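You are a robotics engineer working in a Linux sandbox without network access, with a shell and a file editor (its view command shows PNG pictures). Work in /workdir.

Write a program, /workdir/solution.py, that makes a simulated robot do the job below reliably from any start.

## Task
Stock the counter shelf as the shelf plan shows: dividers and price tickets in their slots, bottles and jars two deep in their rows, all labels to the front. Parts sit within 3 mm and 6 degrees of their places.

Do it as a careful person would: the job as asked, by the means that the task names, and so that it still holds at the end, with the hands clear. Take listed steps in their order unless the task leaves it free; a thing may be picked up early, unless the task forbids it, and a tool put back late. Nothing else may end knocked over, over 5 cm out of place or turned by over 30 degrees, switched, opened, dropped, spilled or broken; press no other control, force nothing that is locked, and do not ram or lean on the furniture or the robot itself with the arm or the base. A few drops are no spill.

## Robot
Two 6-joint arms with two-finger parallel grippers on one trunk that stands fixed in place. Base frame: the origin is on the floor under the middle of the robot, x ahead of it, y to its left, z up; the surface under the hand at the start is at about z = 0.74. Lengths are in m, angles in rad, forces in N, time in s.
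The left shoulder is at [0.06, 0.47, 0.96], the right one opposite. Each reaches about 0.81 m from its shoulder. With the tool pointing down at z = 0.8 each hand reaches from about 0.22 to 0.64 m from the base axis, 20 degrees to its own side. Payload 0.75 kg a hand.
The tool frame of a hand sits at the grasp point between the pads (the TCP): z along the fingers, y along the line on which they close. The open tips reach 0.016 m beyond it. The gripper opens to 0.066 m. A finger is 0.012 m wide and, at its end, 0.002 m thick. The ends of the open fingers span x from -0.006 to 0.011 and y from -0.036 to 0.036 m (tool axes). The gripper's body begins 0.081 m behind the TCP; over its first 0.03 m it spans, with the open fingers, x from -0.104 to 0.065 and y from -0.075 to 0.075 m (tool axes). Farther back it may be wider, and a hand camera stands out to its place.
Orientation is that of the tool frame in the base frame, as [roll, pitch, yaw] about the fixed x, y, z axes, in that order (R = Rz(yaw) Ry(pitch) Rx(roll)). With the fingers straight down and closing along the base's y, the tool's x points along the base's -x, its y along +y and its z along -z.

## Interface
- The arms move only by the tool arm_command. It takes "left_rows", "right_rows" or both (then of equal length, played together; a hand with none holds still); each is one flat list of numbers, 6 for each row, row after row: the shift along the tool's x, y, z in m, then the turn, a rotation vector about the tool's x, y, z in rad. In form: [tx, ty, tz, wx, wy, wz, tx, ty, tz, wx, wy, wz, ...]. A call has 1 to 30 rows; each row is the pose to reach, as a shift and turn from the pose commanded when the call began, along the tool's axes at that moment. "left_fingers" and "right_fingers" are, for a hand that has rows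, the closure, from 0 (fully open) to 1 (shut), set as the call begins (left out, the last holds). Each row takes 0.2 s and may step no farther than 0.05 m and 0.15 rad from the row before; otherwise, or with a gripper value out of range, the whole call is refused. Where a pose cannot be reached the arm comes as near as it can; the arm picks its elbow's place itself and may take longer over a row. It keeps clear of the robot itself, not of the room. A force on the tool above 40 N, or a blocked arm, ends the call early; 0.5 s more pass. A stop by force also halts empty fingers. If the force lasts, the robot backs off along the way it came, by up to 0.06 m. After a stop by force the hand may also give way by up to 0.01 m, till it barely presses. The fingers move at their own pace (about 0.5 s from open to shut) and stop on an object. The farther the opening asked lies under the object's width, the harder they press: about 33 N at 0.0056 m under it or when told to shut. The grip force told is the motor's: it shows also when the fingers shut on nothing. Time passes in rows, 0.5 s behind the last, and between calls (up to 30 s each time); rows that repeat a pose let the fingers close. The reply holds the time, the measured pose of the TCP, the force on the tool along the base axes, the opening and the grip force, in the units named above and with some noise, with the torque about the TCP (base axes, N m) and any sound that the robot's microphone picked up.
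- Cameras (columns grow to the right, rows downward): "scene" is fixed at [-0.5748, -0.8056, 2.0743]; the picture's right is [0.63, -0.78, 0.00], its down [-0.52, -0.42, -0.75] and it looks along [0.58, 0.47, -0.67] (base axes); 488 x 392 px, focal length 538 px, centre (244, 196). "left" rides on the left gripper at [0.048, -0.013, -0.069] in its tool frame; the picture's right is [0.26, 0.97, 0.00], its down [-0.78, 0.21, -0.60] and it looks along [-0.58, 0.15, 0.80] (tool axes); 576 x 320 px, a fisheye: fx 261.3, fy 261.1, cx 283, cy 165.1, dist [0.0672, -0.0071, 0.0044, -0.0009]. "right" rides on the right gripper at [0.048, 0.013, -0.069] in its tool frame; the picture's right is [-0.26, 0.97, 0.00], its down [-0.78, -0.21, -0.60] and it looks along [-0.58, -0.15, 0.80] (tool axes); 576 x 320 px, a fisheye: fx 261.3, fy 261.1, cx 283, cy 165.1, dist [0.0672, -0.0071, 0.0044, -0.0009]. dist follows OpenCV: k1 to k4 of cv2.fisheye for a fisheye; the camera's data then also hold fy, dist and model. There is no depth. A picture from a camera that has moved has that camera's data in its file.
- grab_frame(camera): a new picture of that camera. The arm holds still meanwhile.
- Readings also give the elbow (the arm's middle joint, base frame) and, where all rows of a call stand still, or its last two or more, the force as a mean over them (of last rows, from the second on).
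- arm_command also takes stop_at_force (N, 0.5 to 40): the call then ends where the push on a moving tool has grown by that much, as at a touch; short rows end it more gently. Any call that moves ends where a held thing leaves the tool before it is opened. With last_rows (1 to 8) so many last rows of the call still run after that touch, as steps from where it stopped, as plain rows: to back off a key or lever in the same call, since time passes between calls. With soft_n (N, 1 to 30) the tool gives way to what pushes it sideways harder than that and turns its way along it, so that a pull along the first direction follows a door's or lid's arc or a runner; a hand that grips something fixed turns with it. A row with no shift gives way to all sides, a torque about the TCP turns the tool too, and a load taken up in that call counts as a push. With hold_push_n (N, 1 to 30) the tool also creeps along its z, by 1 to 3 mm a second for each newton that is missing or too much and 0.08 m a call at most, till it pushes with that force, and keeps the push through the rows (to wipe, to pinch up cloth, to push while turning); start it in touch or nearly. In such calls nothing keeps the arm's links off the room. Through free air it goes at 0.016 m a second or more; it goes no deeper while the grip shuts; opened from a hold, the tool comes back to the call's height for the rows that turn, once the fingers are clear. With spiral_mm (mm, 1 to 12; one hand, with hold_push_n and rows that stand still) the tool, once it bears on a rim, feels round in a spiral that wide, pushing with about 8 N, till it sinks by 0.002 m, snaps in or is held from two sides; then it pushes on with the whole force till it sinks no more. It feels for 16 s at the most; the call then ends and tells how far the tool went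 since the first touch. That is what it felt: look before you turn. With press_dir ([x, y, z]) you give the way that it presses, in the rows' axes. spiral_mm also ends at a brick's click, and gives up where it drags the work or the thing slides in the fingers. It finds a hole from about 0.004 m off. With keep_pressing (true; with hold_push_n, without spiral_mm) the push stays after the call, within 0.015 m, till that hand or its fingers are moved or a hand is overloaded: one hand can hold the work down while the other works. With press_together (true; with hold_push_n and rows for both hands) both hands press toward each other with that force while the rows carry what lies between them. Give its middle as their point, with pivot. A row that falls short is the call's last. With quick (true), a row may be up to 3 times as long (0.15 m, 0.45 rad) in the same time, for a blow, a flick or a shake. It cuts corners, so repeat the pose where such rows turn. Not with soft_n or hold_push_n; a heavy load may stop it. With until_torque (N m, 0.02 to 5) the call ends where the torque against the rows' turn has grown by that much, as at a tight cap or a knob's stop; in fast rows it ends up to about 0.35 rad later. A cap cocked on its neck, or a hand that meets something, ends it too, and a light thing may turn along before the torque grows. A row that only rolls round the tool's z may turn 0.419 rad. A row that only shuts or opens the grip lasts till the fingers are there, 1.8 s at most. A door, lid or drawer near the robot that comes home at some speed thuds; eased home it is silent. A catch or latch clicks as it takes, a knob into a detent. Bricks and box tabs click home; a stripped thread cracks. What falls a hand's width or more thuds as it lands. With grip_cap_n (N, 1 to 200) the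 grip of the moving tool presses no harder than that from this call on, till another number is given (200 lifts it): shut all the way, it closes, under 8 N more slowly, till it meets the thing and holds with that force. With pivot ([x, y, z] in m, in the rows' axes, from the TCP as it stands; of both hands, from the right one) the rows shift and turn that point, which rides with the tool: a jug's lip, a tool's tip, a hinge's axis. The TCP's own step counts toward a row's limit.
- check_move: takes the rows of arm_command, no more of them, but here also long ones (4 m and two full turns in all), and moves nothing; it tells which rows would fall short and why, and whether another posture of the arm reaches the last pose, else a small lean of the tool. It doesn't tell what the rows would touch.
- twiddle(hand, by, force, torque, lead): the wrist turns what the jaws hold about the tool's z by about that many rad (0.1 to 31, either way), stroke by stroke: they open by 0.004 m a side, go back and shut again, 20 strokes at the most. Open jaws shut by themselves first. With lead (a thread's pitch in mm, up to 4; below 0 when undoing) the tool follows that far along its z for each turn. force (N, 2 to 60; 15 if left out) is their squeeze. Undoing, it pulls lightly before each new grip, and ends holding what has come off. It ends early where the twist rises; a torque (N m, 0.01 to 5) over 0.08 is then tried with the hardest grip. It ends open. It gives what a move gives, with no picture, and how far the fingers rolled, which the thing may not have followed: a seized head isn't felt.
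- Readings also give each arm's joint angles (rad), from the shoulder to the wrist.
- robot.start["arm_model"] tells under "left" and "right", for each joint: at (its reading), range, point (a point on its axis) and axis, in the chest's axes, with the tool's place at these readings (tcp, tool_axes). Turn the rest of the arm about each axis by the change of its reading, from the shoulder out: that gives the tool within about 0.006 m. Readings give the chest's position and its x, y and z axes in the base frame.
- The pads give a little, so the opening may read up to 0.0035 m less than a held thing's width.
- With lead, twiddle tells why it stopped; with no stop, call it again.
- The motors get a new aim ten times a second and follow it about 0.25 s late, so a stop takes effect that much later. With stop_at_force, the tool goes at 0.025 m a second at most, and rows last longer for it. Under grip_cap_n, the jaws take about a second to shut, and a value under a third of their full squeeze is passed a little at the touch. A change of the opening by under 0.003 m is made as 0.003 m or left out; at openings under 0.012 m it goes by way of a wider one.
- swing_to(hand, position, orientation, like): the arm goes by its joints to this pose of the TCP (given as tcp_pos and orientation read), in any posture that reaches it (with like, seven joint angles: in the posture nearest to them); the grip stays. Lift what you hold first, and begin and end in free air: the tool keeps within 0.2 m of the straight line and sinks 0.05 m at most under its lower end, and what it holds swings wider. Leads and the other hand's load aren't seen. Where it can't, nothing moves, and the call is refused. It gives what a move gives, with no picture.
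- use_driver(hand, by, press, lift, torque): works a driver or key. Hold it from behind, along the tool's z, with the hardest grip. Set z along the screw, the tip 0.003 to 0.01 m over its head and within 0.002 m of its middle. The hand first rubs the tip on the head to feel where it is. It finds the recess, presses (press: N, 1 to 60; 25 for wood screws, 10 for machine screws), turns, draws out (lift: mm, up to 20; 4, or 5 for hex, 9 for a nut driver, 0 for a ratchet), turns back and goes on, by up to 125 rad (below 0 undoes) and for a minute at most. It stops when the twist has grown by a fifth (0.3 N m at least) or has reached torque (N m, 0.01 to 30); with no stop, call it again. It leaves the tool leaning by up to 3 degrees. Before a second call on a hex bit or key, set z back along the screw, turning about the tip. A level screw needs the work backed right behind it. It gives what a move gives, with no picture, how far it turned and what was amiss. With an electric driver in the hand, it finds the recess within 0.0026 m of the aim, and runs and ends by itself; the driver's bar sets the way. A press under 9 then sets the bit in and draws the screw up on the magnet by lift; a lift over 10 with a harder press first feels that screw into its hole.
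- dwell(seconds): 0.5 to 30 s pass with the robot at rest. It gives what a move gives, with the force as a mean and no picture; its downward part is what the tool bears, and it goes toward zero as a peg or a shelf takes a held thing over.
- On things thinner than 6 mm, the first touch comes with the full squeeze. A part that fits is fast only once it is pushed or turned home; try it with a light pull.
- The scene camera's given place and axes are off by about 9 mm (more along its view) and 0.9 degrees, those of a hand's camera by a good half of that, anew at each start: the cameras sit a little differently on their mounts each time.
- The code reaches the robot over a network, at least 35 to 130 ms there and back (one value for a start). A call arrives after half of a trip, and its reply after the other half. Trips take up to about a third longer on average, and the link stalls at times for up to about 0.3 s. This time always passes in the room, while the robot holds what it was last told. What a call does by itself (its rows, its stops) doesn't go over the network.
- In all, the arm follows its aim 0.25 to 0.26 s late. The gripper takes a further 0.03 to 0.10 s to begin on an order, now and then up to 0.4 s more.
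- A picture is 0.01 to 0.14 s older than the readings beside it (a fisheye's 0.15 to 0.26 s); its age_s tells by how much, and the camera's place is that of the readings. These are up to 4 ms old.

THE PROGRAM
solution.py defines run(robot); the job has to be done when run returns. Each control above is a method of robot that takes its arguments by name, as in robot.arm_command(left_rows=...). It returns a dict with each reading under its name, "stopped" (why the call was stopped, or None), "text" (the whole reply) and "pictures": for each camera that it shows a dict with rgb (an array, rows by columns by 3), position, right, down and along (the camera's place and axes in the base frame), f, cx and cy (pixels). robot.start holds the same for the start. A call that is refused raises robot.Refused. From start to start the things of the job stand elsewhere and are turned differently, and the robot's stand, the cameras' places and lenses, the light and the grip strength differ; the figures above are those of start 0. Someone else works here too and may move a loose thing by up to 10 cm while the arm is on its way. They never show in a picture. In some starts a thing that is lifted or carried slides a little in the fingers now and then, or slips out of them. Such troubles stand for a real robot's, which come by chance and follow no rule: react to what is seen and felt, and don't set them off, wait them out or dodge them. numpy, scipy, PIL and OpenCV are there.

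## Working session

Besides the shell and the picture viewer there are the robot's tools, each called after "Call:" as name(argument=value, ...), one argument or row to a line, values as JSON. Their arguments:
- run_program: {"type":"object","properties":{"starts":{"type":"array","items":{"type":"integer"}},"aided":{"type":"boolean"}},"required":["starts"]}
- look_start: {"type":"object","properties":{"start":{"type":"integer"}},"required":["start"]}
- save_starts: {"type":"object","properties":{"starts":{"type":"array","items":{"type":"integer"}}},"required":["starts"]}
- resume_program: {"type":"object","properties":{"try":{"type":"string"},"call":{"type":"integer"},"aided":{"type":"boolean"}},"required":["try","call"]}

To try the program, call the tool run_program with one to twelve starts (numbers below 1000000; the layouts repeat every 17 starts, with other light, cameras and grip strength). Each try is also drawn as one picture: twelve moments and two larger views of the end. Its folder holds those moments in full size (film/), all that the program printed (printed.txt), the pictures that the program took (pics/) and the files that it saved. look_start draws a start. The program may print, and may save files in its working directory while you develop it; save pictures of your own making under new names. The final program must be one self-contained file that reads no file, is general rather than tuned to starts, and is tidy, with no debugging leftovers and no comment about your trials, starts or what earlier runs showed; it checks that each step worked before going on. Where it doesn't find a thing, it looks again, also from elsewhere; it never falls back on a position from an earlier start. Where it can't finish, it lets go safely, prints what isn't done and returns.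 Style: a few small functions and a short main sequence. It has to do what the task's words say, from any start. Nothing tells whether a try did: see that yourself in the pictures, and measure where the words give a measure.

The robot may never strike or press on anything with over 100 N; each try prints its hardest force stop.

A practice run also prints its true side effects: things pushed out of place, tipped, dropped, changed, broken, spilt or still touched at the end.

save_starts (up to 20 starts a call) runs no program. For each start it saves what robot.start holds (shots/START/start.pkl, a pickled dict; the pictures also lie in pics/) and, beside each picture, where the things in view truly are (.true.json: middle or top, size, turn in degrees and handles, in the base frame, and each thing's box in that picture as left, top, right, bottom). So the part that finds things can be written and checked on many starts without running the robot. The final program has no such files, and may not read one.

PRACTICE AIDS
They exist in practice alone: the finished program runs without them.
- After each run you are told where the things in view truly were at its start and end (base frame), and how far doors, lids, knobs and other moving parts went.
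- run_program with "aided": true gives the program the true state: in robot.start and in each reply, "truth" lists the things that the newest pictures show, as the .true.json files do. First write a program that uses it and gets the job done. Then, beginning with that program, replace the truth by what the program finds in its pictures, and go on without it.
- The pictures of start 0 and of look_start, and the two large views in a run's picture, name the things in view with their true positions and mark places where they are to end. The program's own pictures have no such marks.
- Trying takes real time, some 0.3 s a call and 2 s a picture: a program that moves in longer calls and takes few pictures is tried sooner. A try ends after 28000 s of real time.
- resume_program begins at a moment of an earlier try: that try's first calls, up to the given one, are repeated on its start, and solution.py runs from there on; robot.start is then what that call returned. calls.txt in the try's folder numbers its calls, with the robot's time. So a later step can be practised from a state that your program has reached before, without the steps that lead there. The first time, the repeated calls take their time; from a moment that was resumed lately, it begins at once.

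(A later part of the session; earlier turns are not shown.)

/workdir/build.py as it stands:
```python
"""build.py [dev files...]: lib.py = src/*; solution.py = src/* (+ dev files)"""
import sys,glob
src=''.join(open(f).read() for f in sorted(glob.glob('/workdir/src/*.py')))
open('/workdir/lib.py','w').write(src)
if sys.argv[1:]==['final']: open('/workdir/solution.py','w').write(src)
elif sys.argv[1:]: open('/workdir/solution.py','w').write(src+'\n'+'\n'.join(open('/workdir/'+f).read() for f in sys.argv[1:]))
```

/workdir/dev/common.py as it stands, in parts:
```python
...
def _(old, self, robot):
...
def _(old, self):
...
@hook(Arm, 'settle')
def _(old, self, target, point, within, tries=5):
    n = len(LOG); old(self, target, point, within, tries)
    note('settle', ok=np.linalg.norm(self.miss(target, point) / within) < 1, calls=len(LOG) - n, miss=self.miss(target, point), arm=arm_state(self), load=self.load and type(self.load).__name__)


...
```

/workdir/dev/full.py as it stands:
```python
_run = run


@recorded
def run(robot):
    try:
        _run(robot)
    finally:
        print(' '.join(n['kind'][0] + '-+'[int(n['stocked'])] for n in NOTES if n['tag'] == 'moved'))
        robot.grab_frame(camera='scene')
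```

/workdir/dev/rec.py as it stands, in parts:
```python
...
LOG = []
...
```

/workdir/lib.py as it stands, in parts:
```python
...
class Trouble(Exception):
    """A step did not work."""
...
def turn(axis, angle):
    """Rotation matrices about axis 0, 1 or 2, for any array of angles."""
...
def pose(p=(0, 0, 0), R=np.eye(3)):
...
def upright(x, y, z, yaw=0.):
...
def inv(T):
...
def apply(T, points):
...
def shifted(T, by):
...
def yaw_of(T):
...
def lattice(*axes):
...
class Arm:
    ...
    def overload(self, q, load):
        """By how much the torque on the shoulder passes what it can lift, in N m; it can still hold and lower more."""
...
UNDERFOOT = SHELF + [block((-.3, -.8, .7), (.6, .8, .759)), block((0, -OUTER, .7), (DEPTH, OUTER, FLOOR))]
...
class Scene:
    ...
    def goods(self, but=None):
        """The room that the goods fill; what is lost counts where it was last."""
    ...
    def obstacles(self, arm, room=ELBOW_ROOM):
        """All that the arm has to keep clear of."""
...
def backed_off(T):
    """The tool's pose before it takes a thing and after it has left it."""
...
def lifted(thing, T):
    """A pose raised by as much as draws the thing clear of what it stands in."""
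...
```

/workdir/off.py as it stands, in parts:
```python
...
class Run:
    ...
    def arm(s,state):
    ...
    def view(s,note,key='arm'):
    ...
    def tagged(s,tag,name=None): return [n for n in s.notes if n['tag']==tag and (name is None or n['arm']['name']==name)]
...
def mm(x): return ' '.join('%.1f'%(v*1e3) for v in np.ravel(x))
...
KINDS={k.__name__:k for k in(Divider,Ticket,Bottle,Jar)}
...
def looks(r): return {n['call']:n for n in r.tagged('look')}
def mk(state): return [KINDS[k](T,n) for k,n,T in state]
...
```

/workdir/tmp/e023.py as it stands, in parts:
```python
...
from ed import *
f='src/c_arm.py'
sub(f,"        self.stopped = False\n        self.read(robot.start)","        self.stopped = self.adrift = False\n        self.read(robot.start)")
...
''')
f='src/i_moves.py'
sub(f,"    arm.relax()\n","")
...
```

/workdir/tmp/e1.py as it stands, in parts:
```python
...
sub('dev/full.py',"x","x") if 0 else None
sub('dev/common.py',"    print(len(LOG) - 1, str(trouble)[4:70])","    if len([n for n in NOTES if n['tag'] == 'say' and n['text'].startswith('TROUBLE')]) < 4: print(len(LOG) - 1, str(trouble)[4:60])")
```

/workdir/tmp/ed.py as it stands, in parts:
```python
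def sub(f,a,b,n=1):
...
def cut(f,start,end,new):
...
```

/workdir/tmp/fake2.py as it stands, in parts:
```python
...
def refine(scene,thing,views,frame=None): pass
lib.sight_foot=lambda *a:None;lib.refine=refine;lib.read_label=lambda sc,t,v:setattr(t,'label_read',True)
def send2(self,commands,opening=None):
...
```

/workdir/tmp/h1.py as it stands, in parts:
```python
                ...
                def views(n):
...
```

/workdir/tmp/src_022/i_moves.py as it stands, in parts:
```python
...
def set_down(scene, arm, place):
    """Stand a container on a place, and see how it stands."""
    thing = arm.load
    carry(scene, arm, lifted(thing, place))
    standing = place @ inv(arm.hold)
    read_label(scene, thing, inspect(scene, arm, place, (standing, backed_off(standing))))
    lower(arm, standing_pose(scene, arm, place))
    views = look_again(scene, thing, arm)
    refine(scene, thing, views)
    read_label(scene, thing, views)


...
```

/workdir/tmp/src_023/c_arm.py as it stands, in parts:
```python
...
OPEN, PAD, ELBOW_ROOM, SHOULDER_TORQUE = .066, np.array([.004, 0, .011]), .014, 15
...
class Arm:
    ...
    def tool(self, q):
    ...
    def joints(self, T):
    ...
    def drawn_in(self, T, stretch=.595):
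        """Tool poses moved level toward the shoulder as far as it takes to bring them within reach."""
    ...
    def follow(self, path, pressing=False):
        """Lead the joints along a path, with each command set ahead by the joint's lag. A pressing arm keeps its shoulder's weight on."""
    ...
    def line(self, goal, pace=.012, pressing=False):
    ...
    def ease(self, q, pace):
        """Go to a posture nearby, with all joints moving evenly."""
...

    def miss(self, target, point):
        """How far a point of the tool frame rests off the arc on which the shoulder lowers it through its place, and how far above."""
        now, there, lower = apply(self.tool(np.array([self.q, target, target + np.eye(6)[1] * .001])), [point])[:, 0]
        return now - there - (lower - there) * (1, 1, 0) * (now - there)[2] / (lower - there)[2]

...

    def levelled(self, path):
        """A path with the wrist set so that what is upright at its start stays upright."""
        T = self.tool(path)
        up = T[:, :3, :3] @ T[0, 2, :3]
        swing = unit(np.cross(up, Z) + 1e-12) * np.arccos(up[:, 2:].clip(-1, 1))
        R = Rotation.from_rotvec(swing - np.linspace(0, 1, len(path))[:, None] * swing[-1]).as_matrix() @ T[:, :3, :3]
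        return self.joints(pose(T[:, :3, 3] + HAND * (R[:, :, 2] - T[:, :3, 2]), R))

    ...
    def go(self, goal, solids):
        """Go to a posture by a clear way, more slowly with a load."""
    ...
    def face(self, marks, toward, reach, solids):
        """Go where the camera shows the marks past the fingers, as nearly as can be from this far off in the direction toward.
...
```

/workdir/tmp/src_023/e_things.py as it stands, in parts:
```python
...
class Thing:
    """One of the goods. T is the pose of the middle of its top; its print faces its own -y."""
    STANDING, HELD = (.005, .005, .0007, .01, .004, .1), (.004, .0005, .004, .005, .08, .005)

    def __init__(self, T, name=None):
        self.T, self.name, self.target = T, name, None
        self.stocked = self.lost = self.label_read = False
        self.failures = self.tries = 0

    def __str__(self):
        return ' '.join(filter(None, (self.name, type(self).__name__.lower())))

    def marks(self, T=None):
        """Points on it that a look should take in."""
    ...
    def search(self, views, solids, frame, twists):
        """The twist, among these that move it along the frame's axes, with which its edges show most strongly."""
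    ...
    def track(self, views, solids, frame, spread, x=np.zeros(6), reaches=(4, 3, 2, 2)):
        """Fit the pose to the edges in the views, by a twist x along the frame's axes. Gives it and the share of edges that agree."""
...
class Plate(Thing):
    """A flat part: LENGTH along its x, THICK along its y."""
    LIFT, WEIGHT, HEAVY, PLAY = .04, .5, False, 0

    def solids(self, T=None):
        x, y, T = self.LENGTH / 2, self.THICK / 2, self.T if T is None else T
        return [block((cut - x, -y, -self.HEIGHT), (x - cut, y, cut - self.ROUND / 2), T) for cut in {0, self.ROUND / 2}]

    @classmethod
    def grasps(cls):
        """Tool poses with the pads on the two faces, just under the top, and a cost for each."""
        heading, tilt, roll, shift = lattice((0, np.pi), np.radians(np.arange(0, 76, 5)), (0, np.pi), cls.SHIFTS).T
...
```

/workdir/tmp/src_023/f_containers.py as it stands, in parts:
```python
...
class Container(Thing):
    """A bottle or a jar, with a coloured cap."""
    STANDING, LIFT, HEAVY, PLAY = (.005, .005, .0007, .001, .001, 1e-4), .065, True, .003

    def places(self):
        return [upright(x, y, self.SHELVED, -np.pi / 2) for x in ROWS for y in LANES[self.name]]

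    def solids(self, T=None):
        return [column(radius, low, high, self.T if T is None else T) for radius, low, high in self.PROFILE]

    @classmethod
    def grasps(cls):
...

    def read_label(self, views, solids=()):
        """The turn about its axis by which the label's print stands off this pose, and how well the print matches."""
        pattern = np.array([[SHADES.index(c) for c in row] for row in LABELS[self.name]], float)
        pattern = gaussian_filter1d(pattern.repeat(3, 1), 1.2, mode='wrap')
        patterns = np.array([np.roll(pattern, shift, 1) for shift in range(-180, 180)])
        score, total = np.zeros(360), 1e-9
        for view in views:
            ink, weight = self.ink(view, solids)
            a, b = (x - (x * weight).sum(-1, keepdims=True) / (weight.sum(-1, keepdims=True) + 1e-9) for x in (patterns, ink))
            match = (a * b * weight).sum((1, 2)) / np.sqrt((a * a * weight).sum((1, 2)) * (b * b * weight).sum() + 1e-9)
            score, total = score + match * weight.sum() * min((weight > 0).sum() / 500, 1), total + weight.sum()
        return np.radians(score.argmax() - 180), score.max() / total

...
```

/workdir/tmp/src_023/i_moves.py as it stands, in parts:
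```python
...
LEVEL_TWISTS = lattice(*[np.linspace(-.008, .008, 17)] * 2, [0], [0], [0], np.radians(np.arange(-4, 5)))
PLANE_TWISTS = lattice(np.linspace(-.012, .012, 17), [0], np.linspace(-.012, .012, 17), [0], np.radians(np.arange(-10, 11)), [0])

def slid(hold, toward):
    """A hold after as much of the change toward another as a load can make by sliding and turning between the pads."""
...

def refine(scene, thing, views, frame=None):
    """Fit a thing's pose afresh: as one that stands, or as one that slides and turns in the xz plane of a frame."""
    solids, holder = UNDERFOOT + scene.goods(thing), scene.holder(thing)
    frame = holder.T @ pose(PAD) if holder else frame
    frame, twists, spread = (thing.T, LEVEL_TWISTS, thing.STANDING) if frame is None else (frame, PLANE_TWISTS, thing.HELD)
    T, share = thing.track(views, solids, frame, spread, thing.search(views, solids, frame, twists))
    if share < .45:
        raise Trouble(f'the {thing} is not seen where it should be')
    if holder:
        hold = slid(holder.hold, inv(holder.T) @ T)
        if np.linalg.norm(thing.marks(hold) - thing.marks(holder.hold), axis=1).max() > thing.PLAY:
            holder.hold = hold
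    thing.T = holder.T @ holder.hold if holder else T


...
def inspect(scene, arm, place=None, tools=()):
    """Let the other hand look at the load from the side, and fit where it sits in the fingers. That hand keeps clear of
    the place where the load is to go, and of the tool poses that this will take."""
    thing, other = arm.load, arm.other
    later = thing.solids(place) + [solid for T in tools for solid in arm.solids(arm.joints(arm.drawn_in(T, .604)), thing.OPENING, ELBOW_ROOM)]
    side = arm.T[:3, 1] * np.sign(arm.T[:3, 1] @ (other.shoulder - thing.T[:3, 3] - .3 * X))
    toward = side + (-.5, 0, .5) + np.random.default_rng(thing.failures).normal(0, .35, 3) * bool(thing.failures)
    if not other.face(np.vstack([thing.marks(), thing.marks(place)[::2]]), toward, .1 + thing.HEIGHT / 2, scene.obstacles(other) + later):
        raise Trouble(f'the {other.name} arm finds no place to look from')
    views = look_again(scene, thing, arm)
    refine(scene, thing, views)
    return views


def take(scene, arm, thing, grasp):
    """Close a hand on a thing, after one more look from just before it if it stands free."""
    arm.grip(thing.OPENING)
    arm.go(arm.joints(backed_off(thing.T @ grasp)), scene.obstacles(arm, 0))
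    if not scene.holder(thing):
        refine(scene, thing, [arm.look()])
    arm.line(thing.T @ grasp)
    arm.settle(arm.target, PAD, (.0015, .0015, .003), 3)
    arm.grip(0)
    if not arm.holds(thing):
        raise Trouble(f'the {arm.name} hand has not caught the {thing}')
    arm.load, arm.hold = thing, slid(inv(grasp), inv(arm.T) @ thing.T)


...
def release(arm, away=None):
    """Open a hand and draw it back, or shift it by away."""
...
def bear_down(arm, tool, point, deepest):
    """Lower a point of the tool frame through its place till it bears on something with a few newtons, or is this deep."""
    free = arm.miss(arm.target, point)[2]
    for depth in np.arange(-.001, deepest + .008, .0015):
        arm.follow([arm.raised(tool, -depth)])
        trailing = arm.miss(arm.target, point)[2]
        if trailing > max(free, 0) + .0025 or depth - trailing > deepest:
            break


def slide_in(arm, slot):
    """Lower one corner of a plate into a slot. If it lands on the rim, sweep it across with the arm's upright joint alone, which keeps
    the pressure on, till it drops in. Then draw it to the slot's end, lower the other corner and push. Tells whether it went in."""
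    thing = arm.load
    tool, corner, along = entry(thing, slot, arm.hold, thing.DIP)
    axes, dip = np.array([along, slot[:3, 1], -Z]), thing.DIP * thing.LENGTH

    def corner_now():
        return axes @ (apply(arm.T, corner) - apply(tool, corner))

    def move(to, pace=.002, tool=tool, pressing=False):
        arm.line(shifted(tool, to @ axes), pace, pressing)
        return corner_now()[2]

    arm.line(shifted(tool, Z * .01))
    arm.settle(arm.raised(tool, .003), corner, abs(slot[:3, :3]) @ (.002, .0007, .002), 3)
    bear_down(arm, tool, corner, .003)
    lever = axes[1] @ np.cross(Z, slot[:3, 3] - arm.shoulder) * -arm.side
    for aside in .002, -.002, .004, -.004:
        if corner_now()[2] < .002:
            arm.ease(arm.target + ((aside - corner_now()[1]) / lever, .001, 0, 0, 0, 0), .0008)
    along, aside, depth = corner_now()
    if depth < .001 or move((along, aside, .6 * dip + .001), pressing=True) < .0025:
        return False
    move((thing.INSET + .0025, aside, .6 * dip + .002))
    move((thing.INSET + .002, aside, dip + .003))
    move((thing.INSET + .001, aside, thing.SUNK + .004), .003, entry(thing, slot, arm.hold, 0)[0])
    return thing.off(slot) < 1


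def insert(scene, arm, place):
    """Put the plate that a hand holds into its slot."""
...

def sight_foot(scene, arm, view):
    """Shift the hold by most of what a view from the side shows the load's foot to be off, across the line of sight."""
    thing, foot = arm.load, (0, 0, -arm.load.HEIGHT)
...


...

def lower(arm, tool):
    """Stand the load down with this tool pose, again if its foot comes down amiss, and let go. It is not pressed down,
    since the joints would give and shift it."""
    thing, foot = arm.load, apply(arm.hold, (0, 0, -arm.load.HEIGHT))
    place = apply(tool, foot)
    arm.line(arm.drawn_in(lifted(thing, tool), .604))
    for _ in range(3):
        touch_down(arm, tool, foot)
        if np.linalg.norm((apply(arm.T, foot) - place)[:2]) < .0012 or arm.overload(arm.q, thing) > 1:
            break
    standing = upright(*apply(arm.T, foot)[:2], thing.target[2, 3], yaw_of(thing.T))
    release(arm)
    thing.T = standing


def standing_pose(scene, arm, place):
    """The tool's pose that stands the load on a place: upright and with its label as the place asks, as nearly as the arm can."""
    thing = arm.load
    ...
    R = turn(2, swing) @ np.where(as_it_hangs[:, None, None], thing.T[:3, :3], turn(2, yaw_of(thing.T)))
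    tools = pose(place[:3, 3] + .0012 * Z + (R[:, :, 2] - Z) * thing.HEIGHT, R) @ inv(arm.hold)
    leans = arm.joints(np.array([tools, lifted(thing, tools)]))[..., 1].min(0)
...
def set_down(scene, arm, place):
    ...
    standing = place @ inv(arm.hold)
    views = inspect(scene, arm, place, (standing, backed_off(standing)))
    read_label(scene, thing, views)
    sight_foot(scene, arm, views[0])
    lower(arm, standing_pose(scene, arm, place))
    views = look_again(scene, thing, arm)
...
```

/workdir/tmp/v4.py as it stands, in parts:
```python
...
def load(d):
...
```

```bash
cd /workdir; cat > tmp/e025.py <<'EOF'
import sys; sys.path.insert(0,'tmp')
from ed import *
f='src/c_arm.py'
cut(f,"    def miss(self,","    def levelled(",'''    def miss(self, target, point, sinking=False):
        """How far a point of the tool frame rests off its place for these joint angles. For one that is to sink further,
        the level part counts from the arc on which the shoulder lowers it."""
        now, there, lower = apply(self.tool(np.array([self.q, target, target + np.eye(6)[1] * .001])), [point])[:, 0]
        return now - there - sinking * (lower - there) * (1, 1, 0) * (now - there)[2] / (lower - there)[2]

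    def settle(self, target, point, within, tries=3, sinking=False):
        """Rest with a point of the tool frame at its place for these joint angles. Joints stick, so each try starts afresh
        from above; each may end a little farther off than the one before."""
        goal = self.tool(target)
        back = self.joints(self.drawn_in(shifted(goal, Z * .008), .604)) - target
        back[2:] = np.copysign(np.maximum(abs(back[2:]), .014), back[2:])
        for attempt in range(tries + 1):
            if attempt:
                self.follow([target + back * s for s in (1, 1, .7, .45, .25, .1, 0)])
            else:
                self.ease(target, .004)
            miss = self.miss(target, point, sinking)
            if np.linalg.norm(miss / within) < 1 + .07 * attempt:
                return
            if attempt and np.linalg.norm(miss) > .012:
                raise Trouble(f'the {self.name} hand is held up by something')
            self.bias = self.bias + (self.q - target).clip(-.02, .02) * (.5 if attempt < 3 else .3)

''')
f='src/i_moves.py'
sub(f,"PLANE_TWISTS = ","FALLING_TWISTS = lattice([0], [0], np.linspace(-.02, .004, 25), [0], [0], [0])\nPLANE_TWISTS = ")
cut(f,"def refine(","def read_label(",'''def fit(scene, thing, views, frame, twists, spread):
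    """The pose of a thing that suits the views best, sought among these twists along the frame's axes."""
    solids = UNDERFOOT + scene.goods(thing)
    T, share = thing.track(views, solids, frame, spread, thing.search(views, solids, frame, twists))
    if share < .45:
        raise Trouble(f'the {thing} is not seen where it should be')
    return T


def refine(scene, thing, views, frame=None):
    """Fit a thing's pose afresh. A plate in a slot, given as the frame, or between the pads may have slid and turned in its plane.
    A container in a hand hangs upright but may have slid down; what its foot is seen to be off sideways counts by half."""
    holder = scene.holder(thing)
    if not holder:
        sought = (thing.T, LEVEL_TWISTS, thing.STANDING) if frame is None else (frame, PLANE_TWISTS, thing.HELD)
        thing.T = fit(scene, thing, views, *sought)
        return
    if isinstance(thing, Plate):
        holder.hold = slid(holder.hold, inv(holder.T) @ fit(scene, thing, views, holder.T @ pose(PAD), PLANE_TWISTS, thing.HELD))
    else:
        off = (fit(scene, thing, views, thing.T, FALLING_TWISTS, thing.HELD) - thing.T)[:3] @ (0, 0, -thing.HEIGHT, 1)
        holder.hold = inv(holder.T) @ shifted(thing.T, np.r_[.5 * off[:2].clip(-.003, .003), off[2]])
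    thing.T = holder.T @ holder.hold


''')
sub(f,'''    if not other.face(np.vstack([thing.marks(), thing.marks(place)[::2]]), toward, .1 + thing.HEIGHT / 2, scene.obstacles(other) + later):
''','''    marks = np.vstack([thing.marks(), thing.marks(place)[::2]])
    if not other.face(marks, toward, .1 + thing.HEIGHT / 2, scene.obstacles(other) + later) and isinstance(thing, Plate):
''')
sub(f,"(.0015, .0015, .003), 3)","(.0015, .0015, .003))")
sub(f,"free = arm.miss(arm.target, point)[2]","free = arm.miss(arm.target, point)[2]")
sub(f,"@ (.002, .0007, .002), 3)","@ (.002, .0007, .002), sinking=True)")
cut(f,"def sight_foot(","def standing_pose(",'''def lower(arm, tool):
    """Bring the load to rest with this tool pose and let go. It is not pressed down, since the joints would give and shift it."""
    thing, foot = arm.load, apply(arm.hold, (0, 0, -arm.load.HEIGHT))
    arm.line(arm.drawn_in(lifted(thing, tool), .604))
    arm.line(shifted(tool, Z * .01), .008)
    arm.settle(arm.joints(tool), foot, (.0008, .0008, .0016), 14)
    standing = upright(*apply(arm.T, foot)[:2], thing.target[2, 3], yaw_of(thing.T))
    release(arm)
    thing.T = standing


''')
sub(f,"place[:3, 3] + .0012 * Z + (R","place[:3, 3] + .002 * Z + (R")
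sub(f,"""    views = inspect(scene, arm, place, (standing, backed_off(standing)))
    read_label(scene, thing, views)
    sight_foot(scene, arm, views[0])
""","    read_label(scene, thing, inspect(scene, arm, place, (standing, backed_off(standing))))\n")
f='src/f_containers.py'
sub(f,"    STANDING, LIFT, HEAVY, PLAY = (.005, .005, .0007, .001, .001, 1e-4), .065, True, .003\n",
"    STANDING, HELD = (.005, .005, .0007, .001, .001, 1e-4), (.0015, .0015, .01, .008, .008, 1e-4)\n    LIFT, HEAVY = .065, True\n")
f='src/e_things.py'
sub(f,"    LIFT, WEIGHT, HEAVY, PLAY = .04, .5, False, 0\n","    STANDING, HELD = (.005, .005, .0007, .01, .004, .1), (.004, .0005, .004, .005, .08, .005)\n    LIFT, WEIGHT, HEAVY = .04, .5, False\n")
sub(f,'''faces its own -y."""
    STANDING, HELD = (.005, .005, .0007, .01, .004, .1), (.004, .0005, .004, .005, .08, .005)
''','''faces its own -y."""
''')
f='dev/common.py'
sub(f,'''def _(old, self, target, point, within, tries=5):
    n = len(LOG); old(self, target, point, within, tries)''','''def _(old, self, target, point, within, *a, **k):
    n = len(LOG); old(self, target, point, within, *a, **k)''')
sub(f,"/ within) < 1, calls","/ within) < 1 + .07 * (len(LOG) - n - 1), calls")
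EOF
python3 tmp/e025.py; python3 build.py; grep -n "fit\b" src/*.py | grep -v '"""' | cut -c1-150; sed -n 1,113p src/b_view.py
```

```text
src/c_arm.py:325:        fit = np.flatnonzero(comfort(q) > 0)
src/c_arm.py:326:        fit = fit[np.argsort(cost[fit])][:2000]
src/c_arm.py:327:        fit = fit[self.clearance(q[fit], OPEN, solids) > .022]
src/c_arm.py:328:        shown = self.open_view.sees(self.open_view.project((marks - eyes[fit, None]) @ camera[fit], np.eye(4)))
src/c_arm.py:330:        shown &= ~hidden(eyes[fit, None], marks, screens + self.other.solids())
src/c_arm.py:331:        for k in fit[np.argsort(cost[fit] - 3 * shown.mean(1))][:12]:
src/d_shelf.py:149:    return max(fits, key=lambda fit: fit[2])
src/h_plan.py:14:        fit = gap(apply(grasps.reshape(len(costs), -1, 4, 4)[:, 0], points), radii, thing.solids(np.eye(4))) > .003
src/h_plan.py:15:        grasps, costs = grasps[fit], costs[fit]
src/h_plan.py:24:        fit = ease > 0
src/h_plan.py:25:        ease[fit] = np.minimum(ease[fit], (arm.clearance(posture[fit], thing.OPENING, solids) - .002) / .01)
src/h_plan.py:70:        fit = (abs(a[1] - b[1]) < np.pi) & (abs(a[2] - b[2]) < np.pi) & (b[4] > a[3]) & ((a[3] == -np.inf) | (a[1] * b[1] > 0))
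src/h_plan.py:71:        return np.where(fit, 1 + a[0] + b[0], np.inf)
src/h_plan.py:116:    fit, costs = costs < np.inf, costs.copy()
src/h_plan.py:117:    costs[fit] += strain(giver.other, T @ grasps[fit], thing, giver.solids(q, thing.OPENING))
src/i_moves.py:16:def fit(scene, thing, views, frame, twists, spread):
src/i_moves.py:31:        thing.T = fit(scene, thing, views, *sought)
src/i_moves.py:34:        holder.hold = slid(holder.hold, inv(holder.T) @ fit(scene, thing, views, holder.T @ pose(PAD), PLANE_TWISTS, thing.HELD))
src/i_moves.py:36:        off = (fit(scene, thing, views, thing.T, FALLING_TWISTS, thing.HELD) - thing.T)[:3] @ (0, 0, -thing.HEIGHT, 1)
src/i_moves.py:195:    unfit = (strain(arm, tools, thing, FIXTURES + scene.goods(thing)) > 1) | (arm.overload(arm.q, thing) > 0) & (leans < arm.target
src/i_moves.py:197:    return tools[np.argmin(np.where(unfit, 9 + abs(swing) - as_it_hangs, wrong + .04 * as_it_hangs))]
# ---------------------------------------------------------------- pictures

# A finger in the tool frame, y from its pad: two convex parts, and the corners of its outline.
FINGER_PARTS = [np.array([[9.2, 0, 16], [-1.1, 0, 16], [-26, 6, -60], [-26, 24, -60], [21.5, 25.5, -42], [21, 3, -40]]) / 1000,
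                np.array([[x, y, z] for x, z in [(0, -70), (0, -40), (22, -40), (28, -47), (29, -56), (27, -70)] for y in (3, 25)]) / 1000]
FINGER_OUTLINE = np.array([[16.3, 15.6, -20], [9, .06, 16], [-1.18, -.11, 15.64], [-16.35, 3.78, -30]]) / 1000


def both_fingers(points, opening):
    return [(points + Y * opening / 2) * (1, side, 1) for side in (1, -1)]


class View:
    """A picture of a hand's fisheye camera; T is the camera's place."""

    def __init__(self, picture, arm):
        self.rgb = picture['rgb'].astype(np.float32)
        self.focal = np.array([picture['f'], picture['fy']])
        self.centre = np.array([picture['cx'], picture['cy']]) - .5
        self.lens = np.r_[np.array(picture['dist'])[::-1], 1]
        self.q, self.opening, self.screens = arm.q, arm.opening, arm.other.solids()
        self.locate(arm)

    def locate(self, arm):
        """Take the camera's place and the fingers' shadow from the arm's present calibration."""
        self.mount, self.T = arm.mount, arm.tool(self.q) @ arm.mount
        mask = np.zeros(self.rgb.shape[:2], np.uint8)
        t = np.linspace(0, 1, 9)[:, None, None, None]
        for part in FINGER_PARTS:
            for V in both_fingers(part, self.opening):
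                uv = self.project((V[:, None] * t + V * (1 - t)).reshape(-1, 3), self.mount)
                cv2.fillConvexPoly(mask, cv2.convexHull(np.int32(uv.clip(-900, 1500))), 1)
        v, u = np.indices(mask.shape)
        mask[np.hypot(u - self.centre[0], v - self.centre[1]) > 298] = 1
        mask[[0, -1]] = mask[:, [0, -1]] = 1
        self.free = np.float32(cv2.dilate(mask, np.ones((7, 7))) == 0)
        self.brightness = np.percentile(self.rgb[self.free > 0].mean(1), 60)

    def project(self, points, T=None):
        T = self.T if T is None else T
        P = (np.asarray(points, float) - T[:3, 3]) @ T[:3, :3]
        r = np.hypot(P[..., 0], P[..., 1]) + 1e-12
        angle = np.minimum(np.arctan2(r, P[..., 2]), 1.5)
        return P[..., :2] * (angle * np.polyval(self.lens, angle ** 2) / r)[..., None] * self.focal + self.centre

    def from_above(self, middle, span, z):
        """The level z round a point as a map with a pixel to the millimetre: red, green, blue, and whether it shows."""
        steps = np.arange(int(span * 2000)) / 1000 - span
        grid = lattice(steps + middle[1], steps + middle[0], [z])[:, [1, 0, 2]]
        return sample(np.dstack([self.rgb, self.free]), self.project(grid)).reshape(len(steps), -1, 4)

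    def sees(self, uv):
        return sample(self.free, uv) > .99

    def shows(self, points, solids):
        return self.sees(self.project(points)) & ~hidden(self.T[:3, 3], points, [*solids, *self.screens])


def sample(image, uv):
    uv = np.asarray(uv, np.float32)
    flat = uv.reshape(-1, 2)
    padded = np.concatenate([flat, np.zeros((1024 - len(flat) % 1024, 2), np.float32)]).reshape(-1, 1024, 2)
    out = cv2.remap(image, padded, None, cv2.INTER_LINEAR)
    return out.reshape((-1,) + image.shape[2:])[:len(flat)].reshape(uv.shape[:-1] + image.shape[2:])


def edge(a, b, count, inward=(0, 0, 0), colour=(0, 0, 0)):
    """Rows of point, direction, inward direction and the step in colour that is met on going inward."""
    a, b = np.array(a, float), np.array(b, float)
    t = (np.arange(count)[:, None] + .5) / count
    return np.c_[a + t * (b - a), np.tile(np.r_[unit(b - a), inward, colour], (count, 1))]


def edge_normals(view, edges, T):
    """Pixels of the edge points and the inward normals there, for a camera at T."""
    uv = view.project(edges[:, :3], T)
    normal = unit(view.project(edges[:, :3] + 1e-3 * edges[:, 3:6], T) - uv + 1e-9)[:, ::-1] * (1, -1)
    inward = ((view.project(edges[:, :3] + 1e-3 * edges[:, 6:9], T) - uv) * normal).sum(1)
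    return uv, normal * np.where(inward < 0, -1, 1)[:, None]


def strips(image, uv, normal, reach):
    """The picture along each normal in half pixels, averaged a little along the edge."""
    steps = np.arange(-reach - 2, reach + 2.01, .5)
    along = normal[:, None, None, ::-1] * (1, -1) * np.array([-1.5, 0, 1.5])[:, None, None]
    values = sample(image, uv[:, None, None] + steps[:, None] * normal[:, None, None] + along).mean(1)
    return steps, gaussian_filter1d(values, 1.2, axis=1)


def strongest(steps, slope, reach):
    """Place and height of each row's best peak within reach; the height is 0 where there is none."""
    slope = np.where(abs(steps) <= reach + .5, slope, -1e9)
    k = np.argmax(slope * np.exp(-.15 * (steps / reach) ** 2), 1)
    a, b, c = (slope[np.arange(len(k)), k + i] for i in (-1, 0, 1))
    peak = (np.minimum(a, c) > -1e8) & (b >= np.maximum(a, c))
    return steps[k] + .25 * peak * (a - c) / np.minimum(a - 2 * b + c, -1e-6), b * peak


def edge_slopes(view, edges, uv, normal, reach):
    """The step in colour along each normal: of the kind that the edge names, or of any kind if it names none."""
    steps, values = strips(view.rgb, uv, normal, reach)
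    slope = 2 * np.gradient(values, axis=1)
    named = np.einsum('nsc,nc->ns', slope, edges[:, 9:12])
    return steps, np.where(edges[:, 9:12].any(1)[:, None], named, np.linalg.norm(slope, axis=2) / 1.7)


def find_edges(view, edges, T, reach):
    """Seek each edge point along its normal. Gives the pixels found, the normals and the edges' strength."""
    uv, normal = edge_normals(view, edges, T)
    offset, strength = strongest(*edge_slopes(view, edges, uv, normal, reach), reach)
    return uv + offset[:, None] * normal, normal, strength
```

```bash
cd /workdir; export OMP_NUM_THREADS=1 OPENBLAS_NUM_THREADS=1; sed -i 's/^def fit(scene/def best_pose(scene/; s/thing.T = fit(scene/thing.T = best_pose(scene/; s/@ fit(scene/@ best_pose(scene/; s/(fit(scene, thing/(best_pose(scene, thing/' src/i_moves.py; python3 build.py; python3 - <<'EOF'
import sys;sys.path.insert(0,'/workdir')
from off import *
M={}
for d in sorted(glob.glob('/workdir/runs/02[23]_*')):
    r=Run(d);N=r.notes
    for i,n in enumerate(N):
        if n['tag']=='settle' and n['load'] in('Jar','Bottle'):
            a=r.arm(n['arm']);k=KINDS[n['load']];foot=apply(a.hold,(0,0,-k.HEIGHT));ov=a.overload(a.target,k)
            for j,f in enumerate(N[i-n['calls']:i]):
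                if j: M.setdefault((int(ov>0)+int(ov>1.2),int(f['heading'][2]),min(j,3)),[]).append(np.r_[(apply(a.tool(f['q']),foot)-apply(a.tool(f['target']),foot)),(f['q']-f['target'])[1:3]]*1e3)
for key in sorted(M):
    v=np.array(M[key]);h=np.hypot(v[:,0],v[:,1]);print('ov,elbow,attempt',key,len(v),'h rms %.2f'%np.sqrt((h**2).mean()),'z %.1f %.1f'%(v[:,2].mean(),v[:,2].std()),v[:,3:].mean(0).round(1),v[:,3:].std(0).round(1))
EOF
```

```text
ov,elbow,attempt (0, -1, 1) 25 h rms 1.37 z 1.2 1.1 [-1.9 -0. ] [2.6 3.3]
ov,elbow,attempt (0, -1, 2) 18 h rms 1.09 z 0.7 0.7 [-0.8 -0.8] [2.1 2.8]
ov,elbow,attempt (0, -1, 3) 19 h rms 0.90 z 0.1 0.7 [-0.4  0.4] [2.2 3. ]
ov,elbow,attempt (0, 1, 1) 305 h rms 1.74 z 1.2 1.3 [-2.2  1.3] [3.7 5.4]
ov,elbow,attempt (0, 1, 2) 236 h rms 1.39 z 0.6 1.1 [-1.   0.2] [2.7 4.4]
ov,elbow,attempt (0, 1, 3) 292 h rms 1.29 z 0.1 1.0 [-0.1  0.1] [2.2 3.9]
ov,elbow,attempt (1, -1, 1) 20 h rms 3.10 z 0.5 1.5 [ 3.6 -9.1] [10.9 19.5]
ov,elbow,attempt (1, -1, 2) 15 h rms 3.32 z 0.8 1.4 [ 3.5 -9.8] [ 7.7 16.7]
ov,elbow,attempt (1, -1, 3) 17 h rms 3.21 z 1.7 1.4 [ 1.7 -8.7] [ 4.1 10.5]
ov,elbow,attempt (1, 1, 1) 85 h rms 1.93 z 0.9 1.6 [-0.8  0.3] [6.  9.2]
ov,elbow,attempt (1, 1, 2) 68 h rms 1.76 z 0.4 1.3 [-0.5  0.2] [3.5 6.2]
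ov,elbow,attempt (1, 1, 3) 113 h rms 1.47 z 0.3 1.4 [ 0.1 -1. ] [3.1 5.6]
ov,elbow,attempt (2, -1, 1) 5 h rms 2.26 z 2.2 1.5 [-2.5 -0.4] [3.4 5.6]
ov,elbow,attempt (2, -1, 2) 5 h rms 1.77 z 1.4 1.5 [ 0.2 -4.1] [2.1 4.9]
ov,elbow,attempt (2, -1, 3) 8 h rms 1.51 z 0.5 1.7 [-1.1  0.7] [3.1 6.2]
ov,elbow,attempt (2, 1, 1) 52 h rms 1.86 z -0.2 2.8 [0.2 1.6] [5.5 7.3]
ov,elbow,attempt (2, 1, 2) 45 h rms 1.63 z -0.2 2.6 [-0.1  1.5] [4.1 6.1]
ov,elbow,attempt (2, 1, 3) 75 h rms 1.64 z -0.8 2.3 [1.  0.5] [3.6 6.7]
```

```bash
cd /workdir; export OMP_NUM_THREADS=1 OPENBLAS_NUM_THREADS=1; python3 - <<'EOF'
import sys; sys.path.insert(0,'tmp')
from ed import *
sub('src/c_arm.py',"back[2:] = np.copysign(np.maximum(abs(back[2:]), .014), back[2:])","back[2:] = np.copysign(np.maximum(abs(back[2:]), .014), (-1, *back[3:]))")
sub('src/i_moves.py',"(.0008, .0008, .0016), 14)","(.0008, .0008, .0018), 14)")
EOF
python3 build.py; python3 - <<'EOF'
import sys;sys.path.insert(0,'/workdir')
from off import *
import lib
# the in-hand refit on recorded looks, also with a view that shows nothing of the thing
r=Run('023_start113');L=looks(r)
for c in 509,627,735:
    n=[n for n in r.tagged('refine') if n['call']==c][0]
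    class S:
        def goods(s,but=None): return G
        def holder(s,t): return a
    th=mk(n['things']);t=th.pop(n['index']);G=[s for o in th for s in o.solids()]
    for blind in 0,1:
        t.T=n['before'];a=r.arm(n['holder']);views=[r.view(L[k]) for k in n['views']]
        if blind: views[0].T=views[0].T@pose((0,0,0),turn(1,np.pi))
        try: refine(S(),t,views);print(c,blind,mm((t.T-n['before'])[:3,3]));a.load=t;t.label_read=True;lib.read_label(S(),t,views)
        except Trouble as e: print(e)
EOF
cd tmp; sed -i 's/lib.sight_foot=lambda \*a:None;//' fake2.py; (timeout 200 python3 fake2.py 10 2 > f1.txt 2>&1 &) ; timeout 200 python3 fake2.py 11 8 > f2.txt 2>&1; sleep 10; cat f1.txt f2.txt | cut -c1-230
```

```text
509 0 1.5 -0.7 -1.0
509 1 0.5 0.3 -0.2
627 0 0.9 -0.6 -0.3
627 1 0.2 0.0 -0.2
735 0 -0.5 -0.1 -0.3
735 1 -0.1 0.1 -0.2
L 10: llrllrlr lrlrll l8o(1.3)l7o(1.1)l8ol7o(3.2)l8o(1.1)l8o(2.9)l4ul5u r7ur5or7ur5ur4ur5u 18 18 rows 5249 60s tilt 0
L 11: lllrlr llrlr l6ul8ol8u(1.6)l5ul7o(2.0)l5u(0.3) r7ur5or7ur5or4ur5u 18 18 rows 4291 49s tilt 0
L 8: lllrlr rlrr l5ul5ul5ol5u r5or6ur4ur3ur4ur4u 18 18 rows 3582 48s tilt 0
```

```bash
cd /workdir; tail -1 tmp/f1.txt | cut -c1-200; python3 build.py dev/rec.py dev/common.py dev/full.py; python3 -c "import solution"; cp -r src tmp/src_025
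```

```text
L 2: llrlrlr rrrr l8or6ul7o(1.8)l8ol8o(0.9)l7o(2.7)l7o r4ur3ur3ur4or4ur4u 18 18 rows 4657 55s tilt 0
```

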